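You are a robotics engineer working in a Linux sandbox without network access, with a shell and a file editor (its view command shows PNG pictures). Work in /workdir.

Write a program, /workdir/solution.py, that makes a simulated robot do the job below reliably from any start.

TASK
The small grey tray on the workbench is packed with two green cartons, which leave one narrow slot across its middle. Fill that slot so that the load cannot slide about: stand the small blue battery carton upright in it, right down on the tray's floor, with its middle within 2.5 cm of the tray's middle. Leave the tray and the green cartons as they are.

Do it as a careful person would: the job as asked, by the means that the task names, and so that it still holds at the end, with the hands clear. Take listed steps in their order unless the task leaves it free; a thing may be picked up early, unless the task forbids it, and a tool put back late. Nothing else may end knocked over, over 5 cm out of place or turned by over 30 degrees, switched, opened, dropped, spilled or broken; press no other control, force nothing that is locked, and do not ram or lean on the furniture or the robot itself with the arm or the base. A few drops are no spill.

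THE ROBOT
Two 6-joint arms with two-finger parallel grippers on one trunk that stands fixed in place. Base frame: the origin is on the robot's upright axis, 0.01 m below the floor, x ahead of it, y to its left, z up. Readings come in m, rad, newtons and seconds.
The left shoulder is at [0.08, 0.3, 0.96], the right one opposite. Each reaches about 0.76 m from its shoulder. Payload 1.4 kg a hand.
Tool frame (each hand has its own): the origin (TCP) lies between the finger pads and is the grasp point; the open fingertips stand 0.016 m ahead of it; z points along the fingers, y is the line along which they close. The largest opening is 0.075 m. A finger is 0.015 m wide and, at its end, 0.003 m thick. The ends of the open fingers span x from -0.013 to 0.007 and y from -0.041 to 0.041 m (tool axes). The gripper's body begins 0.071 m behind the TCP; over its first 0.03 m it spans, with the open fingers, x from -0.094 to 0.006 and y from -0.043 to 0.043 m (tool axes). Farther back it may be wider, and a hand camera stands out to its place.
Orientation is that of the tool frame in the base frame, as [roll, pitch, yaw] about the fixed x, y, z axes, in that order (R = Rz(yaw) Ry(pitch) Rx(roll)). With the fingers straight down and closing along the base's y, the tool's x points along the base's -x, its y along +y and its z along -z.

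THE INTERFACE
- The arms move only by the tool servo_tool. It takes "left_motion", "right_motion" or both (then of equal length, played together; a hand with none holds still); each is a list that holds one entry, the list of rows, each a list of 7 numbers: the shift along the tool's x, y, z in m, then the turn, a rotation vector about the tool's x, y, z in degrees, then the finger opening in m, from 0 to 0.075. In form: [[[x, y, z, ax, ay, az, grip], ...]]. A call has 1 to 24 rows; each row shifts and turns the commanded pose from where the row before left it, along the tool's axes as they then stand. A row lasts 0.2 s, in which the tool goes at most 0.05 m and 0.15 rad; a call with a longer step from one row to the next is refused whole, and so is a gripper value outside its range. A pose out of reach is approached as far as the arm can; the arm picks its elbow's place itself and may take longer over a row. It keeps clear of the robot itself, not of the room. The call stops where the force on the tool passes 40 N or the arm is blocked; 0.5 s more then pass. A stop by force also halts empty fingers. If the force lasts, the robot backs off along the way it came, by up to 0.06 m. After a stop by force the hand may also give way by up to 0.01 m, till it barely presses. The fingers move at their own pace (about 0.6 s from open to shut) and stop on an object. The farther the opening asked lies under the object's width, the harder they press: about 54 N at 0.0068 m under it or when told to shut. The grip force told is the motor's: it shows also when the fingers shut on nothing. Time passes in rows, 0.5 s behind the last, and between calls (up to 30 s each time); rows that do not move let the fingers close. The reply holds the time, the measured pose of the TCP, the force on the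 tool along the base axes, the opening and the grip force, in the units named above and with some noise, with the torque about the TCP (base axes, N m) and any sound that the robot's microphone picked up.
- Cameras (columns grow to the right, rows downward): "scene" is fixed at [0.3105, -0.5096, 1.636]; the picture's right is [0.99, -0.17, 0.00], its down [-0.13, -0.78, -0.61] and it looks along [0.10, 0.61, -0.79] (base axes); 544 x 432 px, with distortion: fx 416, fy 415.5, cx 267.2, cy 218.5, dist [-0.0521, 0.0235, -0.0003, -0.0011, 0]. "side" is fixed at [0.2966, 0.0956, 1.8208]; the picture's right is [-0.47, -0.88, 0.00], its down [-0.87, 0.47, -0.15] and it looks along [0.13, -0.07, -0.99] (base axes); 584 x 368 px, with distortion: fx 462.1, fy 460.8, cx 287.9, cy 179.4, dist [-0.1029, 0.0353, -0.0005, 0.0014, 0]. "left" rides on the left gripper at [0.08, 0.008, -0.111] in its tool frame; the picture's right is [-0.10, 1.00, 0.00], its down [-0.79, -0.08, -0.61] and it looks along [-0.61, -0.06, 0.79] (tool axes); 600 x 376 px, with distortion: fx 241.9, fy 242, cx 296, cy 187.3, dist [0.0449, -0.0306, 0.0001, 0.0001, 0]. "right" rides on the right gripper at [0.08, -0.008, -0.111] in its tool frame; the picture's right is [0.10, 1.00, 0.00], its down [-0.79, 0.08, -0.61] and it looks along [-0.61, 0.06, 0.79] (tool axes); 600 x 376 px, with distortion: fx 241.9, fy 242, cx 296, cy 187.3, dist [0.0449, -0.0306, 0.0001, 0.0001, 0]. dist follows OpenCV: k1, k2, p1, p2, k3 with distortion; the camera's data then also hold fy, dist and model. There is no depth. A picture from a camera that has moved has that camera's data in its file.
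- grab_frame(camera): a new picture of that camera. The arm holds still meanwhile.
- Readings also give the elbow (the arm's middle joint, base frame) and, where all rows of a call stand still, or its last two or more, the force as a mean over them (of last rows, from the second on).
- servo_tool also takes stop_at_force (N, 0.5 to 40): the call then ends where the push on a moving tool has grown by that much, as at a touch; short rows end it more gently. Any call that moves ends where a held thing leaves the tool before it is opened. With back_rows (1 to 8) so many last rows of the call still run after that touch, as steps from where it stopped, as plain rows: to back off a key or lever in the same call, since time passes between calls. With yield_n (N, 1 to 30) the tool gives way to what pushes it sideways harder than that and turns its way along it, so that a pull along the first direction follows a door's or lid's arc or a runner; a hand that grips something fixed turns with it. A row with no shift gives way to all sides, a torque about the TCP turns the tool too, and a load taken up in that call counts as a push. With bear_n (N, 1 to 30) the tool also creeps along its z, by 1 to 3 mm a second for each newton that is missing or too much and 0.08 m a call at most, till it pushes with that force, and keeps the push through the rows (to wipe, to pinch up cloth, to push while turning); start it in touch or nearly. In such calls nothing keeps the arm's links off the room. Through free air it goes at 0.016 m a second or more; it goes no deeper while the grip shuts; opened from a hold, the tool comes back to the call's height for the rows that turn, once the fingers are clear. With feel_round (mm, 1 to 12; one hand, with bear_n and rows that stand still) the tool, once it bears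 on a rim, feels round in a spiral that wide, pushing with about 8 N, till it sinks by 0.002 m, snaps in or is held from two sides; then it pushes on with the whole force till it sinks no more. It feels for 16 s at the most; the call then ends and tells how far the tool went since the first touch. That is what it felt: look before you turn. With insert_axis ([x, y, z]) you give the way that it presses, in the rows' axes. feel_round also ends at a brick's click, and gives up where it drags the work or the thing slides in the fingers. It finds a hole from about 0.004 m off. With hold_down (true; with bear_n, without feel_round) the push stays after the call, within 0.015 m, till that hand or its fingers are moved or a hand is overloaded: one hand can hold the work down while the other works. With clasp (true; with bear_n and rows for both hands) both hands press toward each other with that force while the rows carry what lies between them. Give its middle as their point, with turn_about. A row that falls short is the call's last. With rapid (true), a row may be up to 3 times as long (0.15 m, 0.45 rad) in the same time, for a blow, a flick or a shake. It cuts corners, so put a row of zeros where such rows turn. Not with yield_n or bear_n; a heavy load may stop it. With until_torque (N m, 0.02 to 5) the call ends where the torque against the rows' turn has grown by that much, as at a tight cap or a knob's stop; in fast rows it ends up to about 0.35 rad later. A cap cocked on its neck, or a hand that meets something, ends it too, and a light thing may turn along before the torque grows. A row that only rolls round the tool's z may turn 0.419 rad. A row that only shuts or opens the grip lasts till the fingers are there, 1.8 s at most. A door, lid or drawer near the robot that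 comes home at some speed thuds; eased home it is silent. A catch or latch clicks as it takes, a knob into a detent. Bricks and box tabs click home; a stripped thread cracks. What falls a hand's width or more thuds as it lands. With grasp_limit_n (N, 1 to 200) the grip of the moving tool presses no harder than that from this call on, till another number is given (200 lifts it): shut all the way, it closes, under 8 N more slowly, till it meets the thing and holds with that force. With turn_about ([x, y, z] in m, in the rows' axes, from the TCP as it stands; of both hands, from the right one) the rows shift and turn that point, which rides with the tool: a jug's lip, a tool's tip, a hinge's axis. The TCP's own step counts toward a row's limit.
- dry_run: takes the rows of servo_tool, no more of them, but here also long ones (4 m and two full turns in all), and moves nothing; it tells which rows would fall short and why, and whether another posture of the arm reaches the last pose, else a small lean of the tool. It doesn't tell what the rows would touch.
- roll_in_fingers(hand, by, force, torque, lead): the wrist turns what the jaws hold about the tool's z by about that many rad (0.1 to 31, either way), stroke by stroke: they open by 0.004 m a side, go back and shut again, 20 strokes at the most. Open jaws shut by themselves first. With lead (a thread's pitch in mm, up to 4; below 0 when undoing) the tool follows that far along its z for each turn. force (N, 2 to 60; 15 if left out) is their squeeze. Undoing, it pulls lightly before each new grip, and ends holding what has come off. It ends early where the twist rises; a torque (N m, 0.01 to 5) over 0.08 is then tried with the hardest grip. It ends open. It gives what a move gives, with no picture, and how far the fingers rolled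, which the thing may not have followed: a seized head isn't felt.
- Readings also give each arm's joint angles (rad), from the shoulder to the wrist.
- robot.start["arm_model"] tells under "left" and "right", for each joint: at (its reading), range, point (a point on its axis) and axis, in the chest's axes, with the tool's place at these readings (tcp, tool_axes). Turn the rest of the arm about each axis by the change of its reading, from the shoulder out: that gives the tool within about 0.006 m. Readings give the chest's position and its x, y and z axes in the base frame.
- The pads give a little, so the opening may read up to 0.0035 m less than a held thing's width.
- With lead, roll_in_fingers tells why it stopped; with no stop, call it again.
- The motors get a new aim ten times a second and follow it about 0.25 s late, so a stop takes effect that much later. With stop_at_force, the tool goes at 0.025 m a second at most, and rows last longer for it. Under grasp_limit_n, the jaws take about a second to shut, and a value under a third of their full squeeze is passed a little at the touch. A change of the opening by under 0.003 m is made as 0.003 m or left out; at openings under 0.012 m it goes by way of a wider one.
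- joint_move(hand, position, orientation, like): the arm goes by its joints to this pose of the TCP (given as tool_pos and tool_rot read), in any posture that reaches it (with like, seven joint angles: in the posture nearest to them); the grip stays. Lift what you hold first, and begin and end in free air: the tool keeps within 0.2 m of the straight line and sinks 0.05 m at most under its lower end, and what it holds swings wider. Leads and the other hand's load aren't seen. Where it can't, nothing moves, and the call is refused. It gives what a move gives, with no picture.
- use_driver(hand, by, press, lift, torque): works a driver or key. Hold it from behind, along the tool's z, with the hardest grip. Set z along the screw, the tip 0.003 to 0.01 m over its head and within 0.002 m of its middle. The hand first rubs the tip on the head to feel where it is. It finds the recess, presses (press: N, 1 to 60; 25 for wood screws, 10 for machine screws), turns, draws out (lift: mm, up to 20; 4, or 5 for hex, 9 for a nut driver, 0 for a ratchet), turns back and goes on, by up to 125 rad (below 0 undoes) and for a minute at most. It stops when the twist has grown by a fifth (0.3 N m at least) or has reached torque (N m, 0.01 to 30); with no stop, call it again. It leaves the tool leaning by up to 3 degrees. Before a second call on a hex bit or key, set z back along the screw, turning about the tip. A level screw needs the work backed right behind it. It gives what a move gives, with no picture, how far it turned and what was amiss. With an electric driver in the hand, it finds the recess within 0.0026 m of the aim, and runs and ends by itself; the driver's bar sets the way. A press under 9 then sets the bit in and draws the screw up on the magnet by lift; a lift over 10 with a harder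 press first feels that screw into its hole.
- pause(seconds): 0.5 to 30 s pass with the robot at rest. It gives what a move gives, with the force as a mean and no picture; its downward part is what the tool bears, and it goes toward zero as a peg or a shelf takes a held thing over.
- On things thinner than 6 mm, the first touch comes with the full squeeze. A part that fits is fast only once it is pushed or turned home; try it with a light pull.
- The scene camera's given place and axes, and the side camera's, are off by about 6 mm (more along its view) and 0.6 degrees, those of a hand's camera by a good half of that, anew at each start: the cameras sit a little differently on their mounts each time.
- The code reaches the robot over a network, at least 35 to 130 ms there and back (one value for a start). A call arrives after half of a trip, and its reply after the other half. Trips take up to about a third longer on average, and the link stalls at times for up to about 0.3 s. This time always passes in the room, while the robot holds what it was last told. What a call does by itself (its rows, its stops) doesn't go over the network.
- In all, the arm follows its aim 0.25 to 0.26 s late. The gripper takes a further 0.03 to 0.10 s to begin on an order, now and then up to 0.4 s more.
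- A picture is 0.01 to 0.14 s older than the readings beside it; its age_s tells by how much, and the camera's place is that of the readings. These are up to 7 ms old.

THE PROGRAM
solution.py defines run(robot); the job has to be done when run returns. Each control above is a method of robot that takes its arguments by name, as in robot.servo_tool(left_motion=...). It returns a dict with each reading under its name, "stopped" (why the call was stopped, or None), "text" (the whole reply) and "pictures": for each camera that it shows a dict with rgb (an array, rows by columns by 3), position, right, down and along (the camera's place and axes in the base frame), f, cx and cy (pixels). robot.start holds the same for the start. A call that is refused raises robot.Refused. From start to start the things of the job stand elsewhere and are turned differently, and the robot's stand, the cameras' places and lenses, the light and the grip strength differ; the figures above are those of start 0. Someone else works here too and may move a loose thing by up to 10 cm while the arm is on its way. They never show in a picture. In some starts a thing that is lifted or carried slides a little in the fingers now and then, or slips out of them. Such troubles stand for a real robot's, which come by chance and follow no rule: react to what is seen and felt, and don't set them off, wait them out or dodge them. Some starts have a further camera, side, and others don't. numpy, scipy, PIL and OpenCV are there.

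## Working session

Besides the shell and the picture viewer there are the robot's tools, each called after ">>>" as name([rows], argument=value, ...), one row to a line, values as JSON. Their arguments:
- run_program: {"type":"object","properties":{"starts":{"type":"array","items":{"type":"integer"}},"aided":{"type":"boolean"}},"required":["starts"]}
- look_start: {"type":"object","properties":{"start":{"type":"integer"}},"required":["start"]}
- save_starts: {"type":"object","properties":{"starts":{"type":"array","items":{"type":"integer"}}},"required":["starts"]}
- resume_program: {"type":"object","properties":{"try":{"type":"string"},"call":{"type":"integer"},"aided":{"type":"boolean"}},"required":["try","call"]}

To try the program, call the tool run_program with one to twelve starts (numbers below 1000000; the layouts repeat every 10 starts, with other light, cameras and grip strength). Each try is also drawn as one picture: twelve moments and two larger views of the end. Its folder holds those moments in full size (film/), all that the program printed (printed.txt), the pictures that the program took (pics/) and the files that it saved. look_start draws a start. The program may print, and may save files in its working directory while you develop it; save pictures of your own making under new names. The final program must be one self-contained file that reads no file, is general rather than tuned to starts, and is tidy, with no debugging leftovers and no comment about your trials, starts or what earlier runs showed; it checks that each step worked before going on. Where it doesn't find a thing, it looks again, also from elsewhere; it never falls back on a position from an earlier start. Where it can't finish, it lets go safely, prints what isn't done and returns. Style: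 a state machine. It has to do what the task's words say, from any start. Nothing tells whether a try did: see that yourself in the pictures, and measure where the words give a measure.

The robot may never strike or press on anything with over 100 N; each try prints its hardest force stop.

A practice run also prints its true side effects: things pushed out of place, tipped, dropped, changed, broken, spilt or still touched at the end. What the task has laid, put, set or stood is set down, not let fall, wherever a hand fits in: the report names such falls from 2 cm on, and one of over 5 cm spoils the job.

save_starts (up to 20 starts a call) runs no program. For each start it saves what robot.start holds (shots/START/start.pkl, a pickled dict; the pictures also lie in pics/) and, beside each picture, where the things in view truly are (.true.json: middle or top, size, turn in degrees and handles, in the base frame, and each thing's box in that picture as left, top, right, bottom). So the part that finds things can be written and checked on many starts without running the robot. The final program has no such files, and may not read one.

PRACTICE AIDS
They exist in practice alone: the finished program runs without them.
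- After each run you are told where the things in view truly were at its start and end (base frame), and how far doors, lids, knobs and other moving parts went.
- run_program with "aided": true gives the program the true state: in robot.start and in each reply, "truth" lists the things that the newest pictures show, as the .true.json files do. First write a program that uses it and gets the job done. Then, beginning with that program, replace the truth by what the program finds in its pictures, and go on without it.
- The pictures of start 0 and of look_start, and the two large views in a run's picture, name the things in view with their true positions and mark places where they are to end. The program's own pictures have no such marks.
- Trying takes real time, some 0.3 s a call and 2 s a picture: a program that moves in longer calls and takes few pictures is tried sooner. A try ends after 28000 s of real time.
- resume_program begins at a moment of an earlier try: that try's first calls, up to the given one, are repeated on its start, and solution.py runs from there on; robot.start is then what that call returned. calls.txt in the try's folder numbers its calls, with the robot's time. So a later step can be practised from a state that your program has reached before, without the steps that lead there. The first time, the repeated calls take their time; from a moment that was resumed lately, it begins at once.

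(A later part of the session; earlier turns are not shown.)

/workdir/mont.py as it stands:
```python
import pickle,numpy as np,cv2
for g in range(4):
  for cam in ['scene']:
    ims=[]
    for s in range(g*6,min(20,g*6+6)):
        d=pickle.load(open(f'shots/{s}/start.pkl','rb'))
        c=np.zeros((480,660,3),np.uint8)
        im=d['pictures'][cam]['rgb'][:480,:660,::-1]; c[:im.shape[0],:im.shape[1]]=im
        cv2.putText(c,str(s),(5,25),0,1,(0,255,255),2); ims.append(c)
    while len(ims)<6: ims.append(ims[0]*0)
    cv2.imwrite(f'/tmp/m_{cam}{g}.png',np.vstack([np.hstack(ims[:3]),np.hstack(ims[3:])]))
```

```bash
cd /workdir/dev && sed -n '/^class Arm/,/planning/p' v1.py; cat logs.py draw.py mont.py t_map.py t_plan.py; ls ../runs | tail -30
```

```text
class Arm:
    """One arm with its gripper and hand camera.

    Friction keeps the tool off its aim, so each move shifts the aim by what the readings
    still lack, and is repeated until they agree with the goal.
    """
    PALM = Box([0.1, 0.13, 0.02], [-0.044, 0, -0.07])

    def __init__(self, robot, hand):
        self.robot, self.hand = robot, hand
        chest = pose_of(robot.start["chest position"], np.transpose(robot.start["chest axes"]))
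        self.linkage = Linkage(robot.start["arm_model"][hand], chest)
        self.read(robot.start)
        self.aim = self.home = self.tool
        self.opening = WIDE_OPEN
        self.holding = False
        self.mount = None

    def read(self, reply):
        axes = Rotation.from_euler("xyz", reply[f"{self.hand}_tool_rot"]).as_matrix()
        self.tool = pose_of(reply[f"{self.hand}_tool_pos"], axes)
        self.angles = np.array(reply[f"{self.hand}_joint angles"])[self.linkage.turning]
        self.width = reply[f"{self.hand}_width"]

    def servo(self, rows, **options):
        reply = self.robot.servo_tool(**{f"{self.hand}_motion": [np.asarray(rows).tolist()]}, **options)
        self.read(reply)
        if reply["stopped"]:
            self.aim = self.tool
        if self.holding and self.width < CARTON_SIZE.min() / 2:
            self.holding = False
            raise Dropped
        if reply["stopped"]:
            raise Stuck(reply["stopped"])

    def step(self, goal, speed=0.1):
        """One straight move that carries the aim as far as the tool is from the goal."""
        shift = goal[:3, 3] - self.tool[:3, 3]
        twist = turn_vector(goal[:3, :3] @ self.tool[:3, :3].T)
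        count = int(np.ceil(max(np.linalg.norm(shift), 0.25 * np.linalg.norm(twist), 1e-6) / (0.2 * speed)))
        for first in range(0, count, 24):
            rows = []
            for _ in range(min(24, count - first)):
                axes = self.aim[:3, :3]
                rows.append(np.r_[axes.T @ shift / count, axes.T @ twist / count / DEG, self.opening])
                self.aim = pose_of(self.aim[:3, 3] + shift / count, turn(twist / count) @ axes)
            self.servo(rows)

    def move(self, goal, tolerance=spread(0.008, 3), part=np.eye(4), speed=0.1, tries=4):
        """Bring `part`, a frame that rides with the tool, to the goal; tells whether it got there."""
        for _ in range(tries):
            miss = difference(goal, self.tool @ part)
            if np.all(np.abs(miss) <= tolerance):
                return True
            self.step(nudged(goal, miss * (np.abs(miss) < tolerance / 2)) @ inverse(part), speed)
        return np.all(np.abs(difference(goal, self.tool @ part)) <= tolerance)

    def trim(self, goal, tolerance, part):
        """One fine step of `part` toward the goal, made by those joints that need to turn least for it."""
        frame = self.tool @ part
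        _, (points,), (axes,) = self.linkage.posture(self.angles[None])
        effects = np.c_[np.cross(axes, frame[:3, 3] - points) @ frame[:3, :3], axes @ frame[:3, :3]]
        weighed = effects / tolerance
        turns = np.linalg.solve(weighed @ weighed.T + np.eye(6) / 0.03 ** 2, weighed @ (difference(frame, goal) / tolerance))
        note('trim', turns * 1000, turns @ effects / spread(.001, 1))
        self.step(nudged(frame, turns @ effects) @ inverse(part), speed=0.02)

    def lag(self):
        """How far the tool stands above its aim."""
        return self.tool[2, 3] - self.aim[2, 3]

    def grip(self, opening):
        self.opening, self.holding = opening, False
        self.servo([[0, 0, 0, 0, 0, 0, opening]], grasp_limit_n=SQUEEZE)

    def picture(self):
        return self.robot.grab_frame(camera=self.hand)["pictures"][self.hand]

    def find_mount(self):
        """Learn where the camera really sits on the hand from how it sees the open fingers."""
        view = View(self.picture())
        tool, matching = fit_edges(view, FINGERS, self.tool, self.tool, spread(0.004, 0.3), (20, 12, 6, 3, 2))
        self.mount = inverse(tool if matching > 0.5 else self.tool) @ view.pose
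        note('mount', self.hand, matching, difference(self.tool, tool) / spread(.001, 1))

    def look(self):
        """The hand camera's view, with the hand itself left out."""
        fingers = [np.vstack(FINGERS.finger(side, self.width)) for side in (-1, 1)]
        return View(self.picture(), self.tool @ self.mount).without(self.tool, self.PALM.corners, *fingers)


# ---------------------------------------------------------------- planning
from sol import *
import pickle,glob
import kin
def load(run):
    L=pickle.load(open(f'/workdir/runs/{run}/log.pkl','rb'))
    fs=iter(sorted(x for x in glob.glob(f'/workdir/runs/{run}/pics/*.png') if '/000_' not in x))
    for i,(n,k,o) in enumerate(L):
        for c,p in o['pictures'].items():
            p['file']=next(fs) if i else f'/workdir/runs/{run}/pics/000_{c}.png'
    return L
def pic(p):
    p=dict(p);p['rgb']=cv2.imread(p['file'])[:,:,::-1].copy();return p
def toolof(o,h): return pose_of(o[h+'_tool_pos'],Rotation.from_euler('xyz',o[h+'_tool_rot']).as_matrix())
def track(L,h):
    aim=toolof(L[0][2],h)
    for i,(n,k,o) in enumerate(L):
        if h+'_motion' in k:
            for r in k[h+'_motion'][0]: aim=nudged(aim,np.array(r[:6])*spread(1,1))
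            if o['stopped']: aim=toolof(o,h)
            yield i,aim,toolof(o,h),o,len(k[h+'_motion'][0])
f=lambda a,w='%5.1f':' '.join(w%x for x in a)

if __name__=='__main__':
    import sys
    from mont import mont
    ims=[]
    for a in sys.argv[3:]:
        run,idx=a.split(':');L=load(run)
        ims+=[p['file'] for i in idx.split(',') for p in L[int(i)][2]['pictures'].values()]
    mont(ims,'/tmp/a.png',int(sys.argv[1]),float(sys.argv[2]))
from sol import *
def undist(p):
    K=np.array([[p['f'],0,p['cx']],[0,p['fy'],p['cy']],[0,0,1]])
    return cv2.undistort(p['rgb'],K,np.array(p['dist']))
def draw(p,v,items,txt='',S=2,crop=None):
    im=cv2.resize(undist(p)[:,:,::-1],None,fx=S,fy=S,interpolation=cv2.INTER_CUBIC)
    for model,pose,col in items:
        for e in model.edges(v.eye(pose)):
            a,b=np.int32(np.clip(((v.pixels(pose,np.array([e.start,e.end]))+.5)*S-.5)*16,-1e6,1e6))
            cv2.line(im,tuple(a),tuple(b),col,1,cv2.LINE_AA,4)
    if crop: im=im[int(crop[1]*S):int(crop[3]*S),int(crop[0]*S):int(crop[2]*S)].copy()
    for k,t in enumerate(txt.split('\n')[::-1]):
        cv2.putText(im,t,(3,im.shape[0]-6-16*k),0,.5,(0,0,0),3);cv2.putText(im,t,(3,im.shape[0]-6-16*k),0,.5,(0,255,255),1)
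    return im

def classes(v):
    c=v.classes;im=c[...,[WOOD]]*[0,90,200]+c[...,[BLUE]]*[255,0,0]+c[...,[GREEN]]*[0,130,0]+c[...,[LIGHT]]*[110,110,110]
    return np.uint8(np.clip(im,0,255))
import sys,cv2,numpy as np,glob
def mont(fs,out,cols=3,sc=1):
    ims=[]
    for f in fs:
        im=cv2.imread(f) if isinstance(f,str) else f
        im=cv2.resize(im,None,fx=sc,fy=sc,interpolation=cv2.INTER_CUBIC if sc>1 else cv2.INTER_AREA)
        if isinstance(f,str): cv2.putText(im,f.split('/')[-3][-8:]+' '+f.split('/')[-1],(3,14),0,.5,(0,255,255),1)
        ims.append(im)
    H=max(i.shape[0] for i in ims);W=max(i.shape[1] for i in ims)
    rows=(len(ims)+cols-1)//cols
    c=np.zeros((rows*H,cols*W,3),np.uint8)
    for k,i in enumerate(ims): c[k//cols*H:k//cols*H+i.shape[0],k%cols*W:k%cols*W+i.shape[1]]=i
    cv2.imwrite(out,c)
if __name__=='__main__': mont(sys.argv[4:],sys.argv[1],int(sys.argv[2]),float(sys.argv[3]))
from logs import *
from mont import mont
ims=[]
class R: pass
X,Y=np.meshgrid(np.arange(.8,.2,-.004),np.arange(.55,-.55,-.004),indexing='ij')
for s in range(30,40):
    L=load(f'009_start{s}');z=kin.truth(s)['used ball tray']['foot_top_z'][0]
    vs={}
    for n,k,o in L[1:]:
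        for c,p in o['pictures'].items():
            if c in('scene','side') and c not in vs: vs[c]=View(pic(p))
    m=[v.sample(v.classes[...,WOOD],v.pixels(np.eye(4),np.dstack([X,Y,X*0+z]))) for v in vs.values()]
    im=np.uint8(np.dstack([m[0]*0,m[0],m[-1]])*200).copy()
    for y in(.3,-.3): cv2.circle(im,(int((.55-y)/.004),int((.8-.06)/.004)),int(.44/.004),(255,255,0),1)
    ims.append(im)
mont(ims,'/tmp/a.png',4,1)
r=R();r.start=L[0][2];A=Arm(r,'left')
tilts=np.arange(-45,66,3)
for rad in(.36,.40,.42,.44,.46,.48,.5,.54):
    o=[]
    for yaw in(0,30,60,75,90,105,120):
        e=A.linkage.ease(np.array([[standing([.06+rad,.3,z],yaw*DEG)@pose_of(axes=leaning(t*DEG)) for t in tilts] for z in(.89,.93)])).min(0)
        ok=tilts[e>.4];o.append('%3d..%2d'%(ok.min(),ok.max()) if len(ok) else '   --  ')
    print(rad,' '.join(o))
from sol import *
import sol,pickle,time
from kin import truth
class R: pass
for s in range(10):
    r=R();r.start=pickle.load(open(f'../shots/{s}/start.pkl','rb'));T=truth(s)
    j=Job(r);t=T['used ball tray'];b=T['battery carton']
    tt=standing(np.array(t['centre'])-[0,0,.02],(t['yaw']+90)*DEG);bb=standing(b['centre'],b['yaw']*DEG)
    t0=time.time();plan_direct(j.arms,bb,tt);a=j.arms[0]
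    print(s,sol._NOTES,time.time()-t0,a.linkage.ease(np.array([pose_of(a.home[:3, 3] + UP * 0.1, leaning(8 * DEG)),standing([0.32, 0.44, a.home[2, 3] + 0.11], 0.5) @ pose_of(axes=leaning(15*DEG))])));sol._NOTES.clear()
006_start12
006_start13
006_start14
006_start15
006_start16
006_start17
006_start18
006_start19
007_start20
007_start21
007_start25
008_start21
008_start25
008_start27
008_start29
009_start30
009_start31
009_start32
009_start33
009_start34
009_start35
009_start36
009_start37
009_start38
009_start39
010_start33
010_start36
010_start48
011_start33
011_start34
```

```bash
cd /workdir/dev && ls ../runs/009_start35/ ../runs/009_start35/pics | head -60; cat ../runs/009_start35/notes.txt | cut -c1-130 | head -60
```

```text
../runs/009_start35/:
calls.txt
film
film.png
log.pkl
notes.txt
pics
printed.txt
solution.py

../runs/009_start35/pics:
000_left.json
000_left.png
000_right.json
000_right.png
000_scene.json
000_scene.png
000_side.json
000_side.png
002_left.json
002_left.png
004_right.json
004_right.png
008_scene.json
008_scene.png
009_side.json
009_side.png
012_left.json
012_left.png
014_left.json
014_left.png
017_left.json
017_left.png
022_left.json
022_left.png
027_left.json
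027_left.png
030_scene.json
030_scene.png
031_side.json
031_side.png
034_left.json
034_left.png
036_left.json
036_left.png
038_left.json
038_left.png
044_left.json
044_left.png
048_left.json
048_left.png
051_left.json
051_left.png
055_left.json
055_left.png
057_left.json
057_left.png
059_left.json
059_left.png
062_left.json
  0 == prepare
  2 mount left 0.96 [1.7 3.9 -4.0 -0.3 -0.7 0.0]
  4 mount right 0.96 [4.6 0.2 -8.9 0.2 -0.7 -0.1]
  4 == survey
  8 seen 1.02 [574.8 193.4 825.4] 40.75
  8 seen 1.05 [570.0 189.4 850.8] 41.04
  8 seen 0.86 [589.7 -58.3 877.4] -1.57
  8 seen 1.01 [596.2 -46.4 878.5] -2.73
  8 == plan
  8 option left 58 0.73
  8 == approach
 10 follow 1.02 [4.8 9.7 -10.9 -1.5 2.0 1.3]
 12 follow 1.01 [0.7 0.6 4.8 -0.1 0.6 0.4]
 12 == grasp
 15 follow 0.95 [1.5 0.5 2.6 -0.2 0.7 0.6]
 15 grasp miss [-0.6 -0.9 -2.1 0.3 -0.6 -0.6]
 16 == lift
 19 in hand 1.00 [0.2 -0.1 -0.2 -0.2 0.2 0.1]
 19 == carry
 20 STOPPED stopped in row 12 (left hand): the held thing left the tool; the commanded pose is now the measured one
 20 DROPPED [0.540 0.128 0.966]
 23 == survey
 26 seen 1.01 [575.6 195.1 823.7] 40.80
 26 seen 1.05 [570.1 189.5 850.8] 41.11
 26 seen 0.70 [498.1 57.0 877.6] 38.81
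 26 seen 0.81 [499.5 68.6 878.2] 34.50
 26 == plan
 26 option left 40 0.95
 26 == approach
 28 follow 0.87 [7.9 12.8 -2.1 0.7 -1.7 1.6]
 30 follow 0.85 [2.0 -3.7 1.4 -0.2 -0.3 0.2]
 30 == grasp
 32 follow 0.69 [2.7 -1.2 -0.4 -0.1 2.0 1.4]
 32 grasp miss [-0.6 1.2 1.7 0.4 -2.6 -1.8]
 37 follow 0.70 [0.1 -0.1 1.3 -0.1 1.0 0.4]
 37 grasp miss [0.6 -0.2 -2.1 0.3 -0.5 -0.8]
 38 == lift
 40 in hand 0.79 [0.2 -0.3 -0.5 -0.2 0.0 0.1]
 40 == carry
 43 SLID 0.23 0.55 [-2.6 -0.3 -21.7 0.0 -1.9 0.0]
 43 follow 0.96 [4.8 11.2 -6.4 0.0 2.6 2.5]
 45 == align
 46 held 0.64 0.83 [0.7 0.0 -2.2 -0.0 -5.3 0.0]
 46 tray 1.00 [-2.1 -3.1 3.5 0.1 0.3 0.1]
 46    ALIGN [0.7 0.4 54.0 -0.2 -0.3 0.1] gap 23.84 room 1.58 lag 2.16
 46 trim [-2.1 26.0 11.8 -12.6 -8.2 2.3] [-0.0 -0.3 -16.2 1.0 1.1 0.1]
 48 held 0.65 0.83 [0.6 0.1 -2.2 -0.0 -5.3 0.0]
 48 tray 1.00 [0.2 0.1 0.5 0.1 -0.4 0.0]
 48    ALIGN [1.6 0.8 35.7 0.8 1.2 0.1] gap 4.91 room 1.18 lag 0.47
 48 trim [-1.6 12.0 6.9 -10.8 -3.5 1.7] [0.9 -0.9 -7.5 0.2 0.4 0.1]
 50 SLID 0.65 0.86 [0.2 0.1 -2.0 0.0 -5.2 0.0]
 50 tray 0.99 [0.0 -0.3 0.4 -0.1 -0.1 -0.1]
 50    ALIGN [2.8 -1.4 24.9 0.8 1.4 0.1] gap -6.05 room 0.53 lag 2.01
 50 == insert
 52 held 0.89 0.91 [0.8 -0.0 -0.3 0.0 -0.2 0.0]
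 52 tray 0.96 [0.8 -0.2 -0.1 -0.1 -0.0 0.1]
 52    INSERT [1.6 1.1 5.0 1.7 1.9 0.1] lag -6.07
 54 held 0.89 0.91 [0.7 -0.0 -0.1 0.0 0.3 0.0]
 54 tray 0.94 [-0.6 -0.3 -0.5 0.0 0.1 -0.1]
 54    INSERT [2.4 1.0 4.5 1.2 1.4 0.1] lag -0.05
```

```bash
cd /workdir/dev && python3 mont.py /tmp/a.png 4 0.8 ../shots/{0,1,2,3,4,5,6,7,8,9}/pics/000_scene.png
```

```text
(no output)
```

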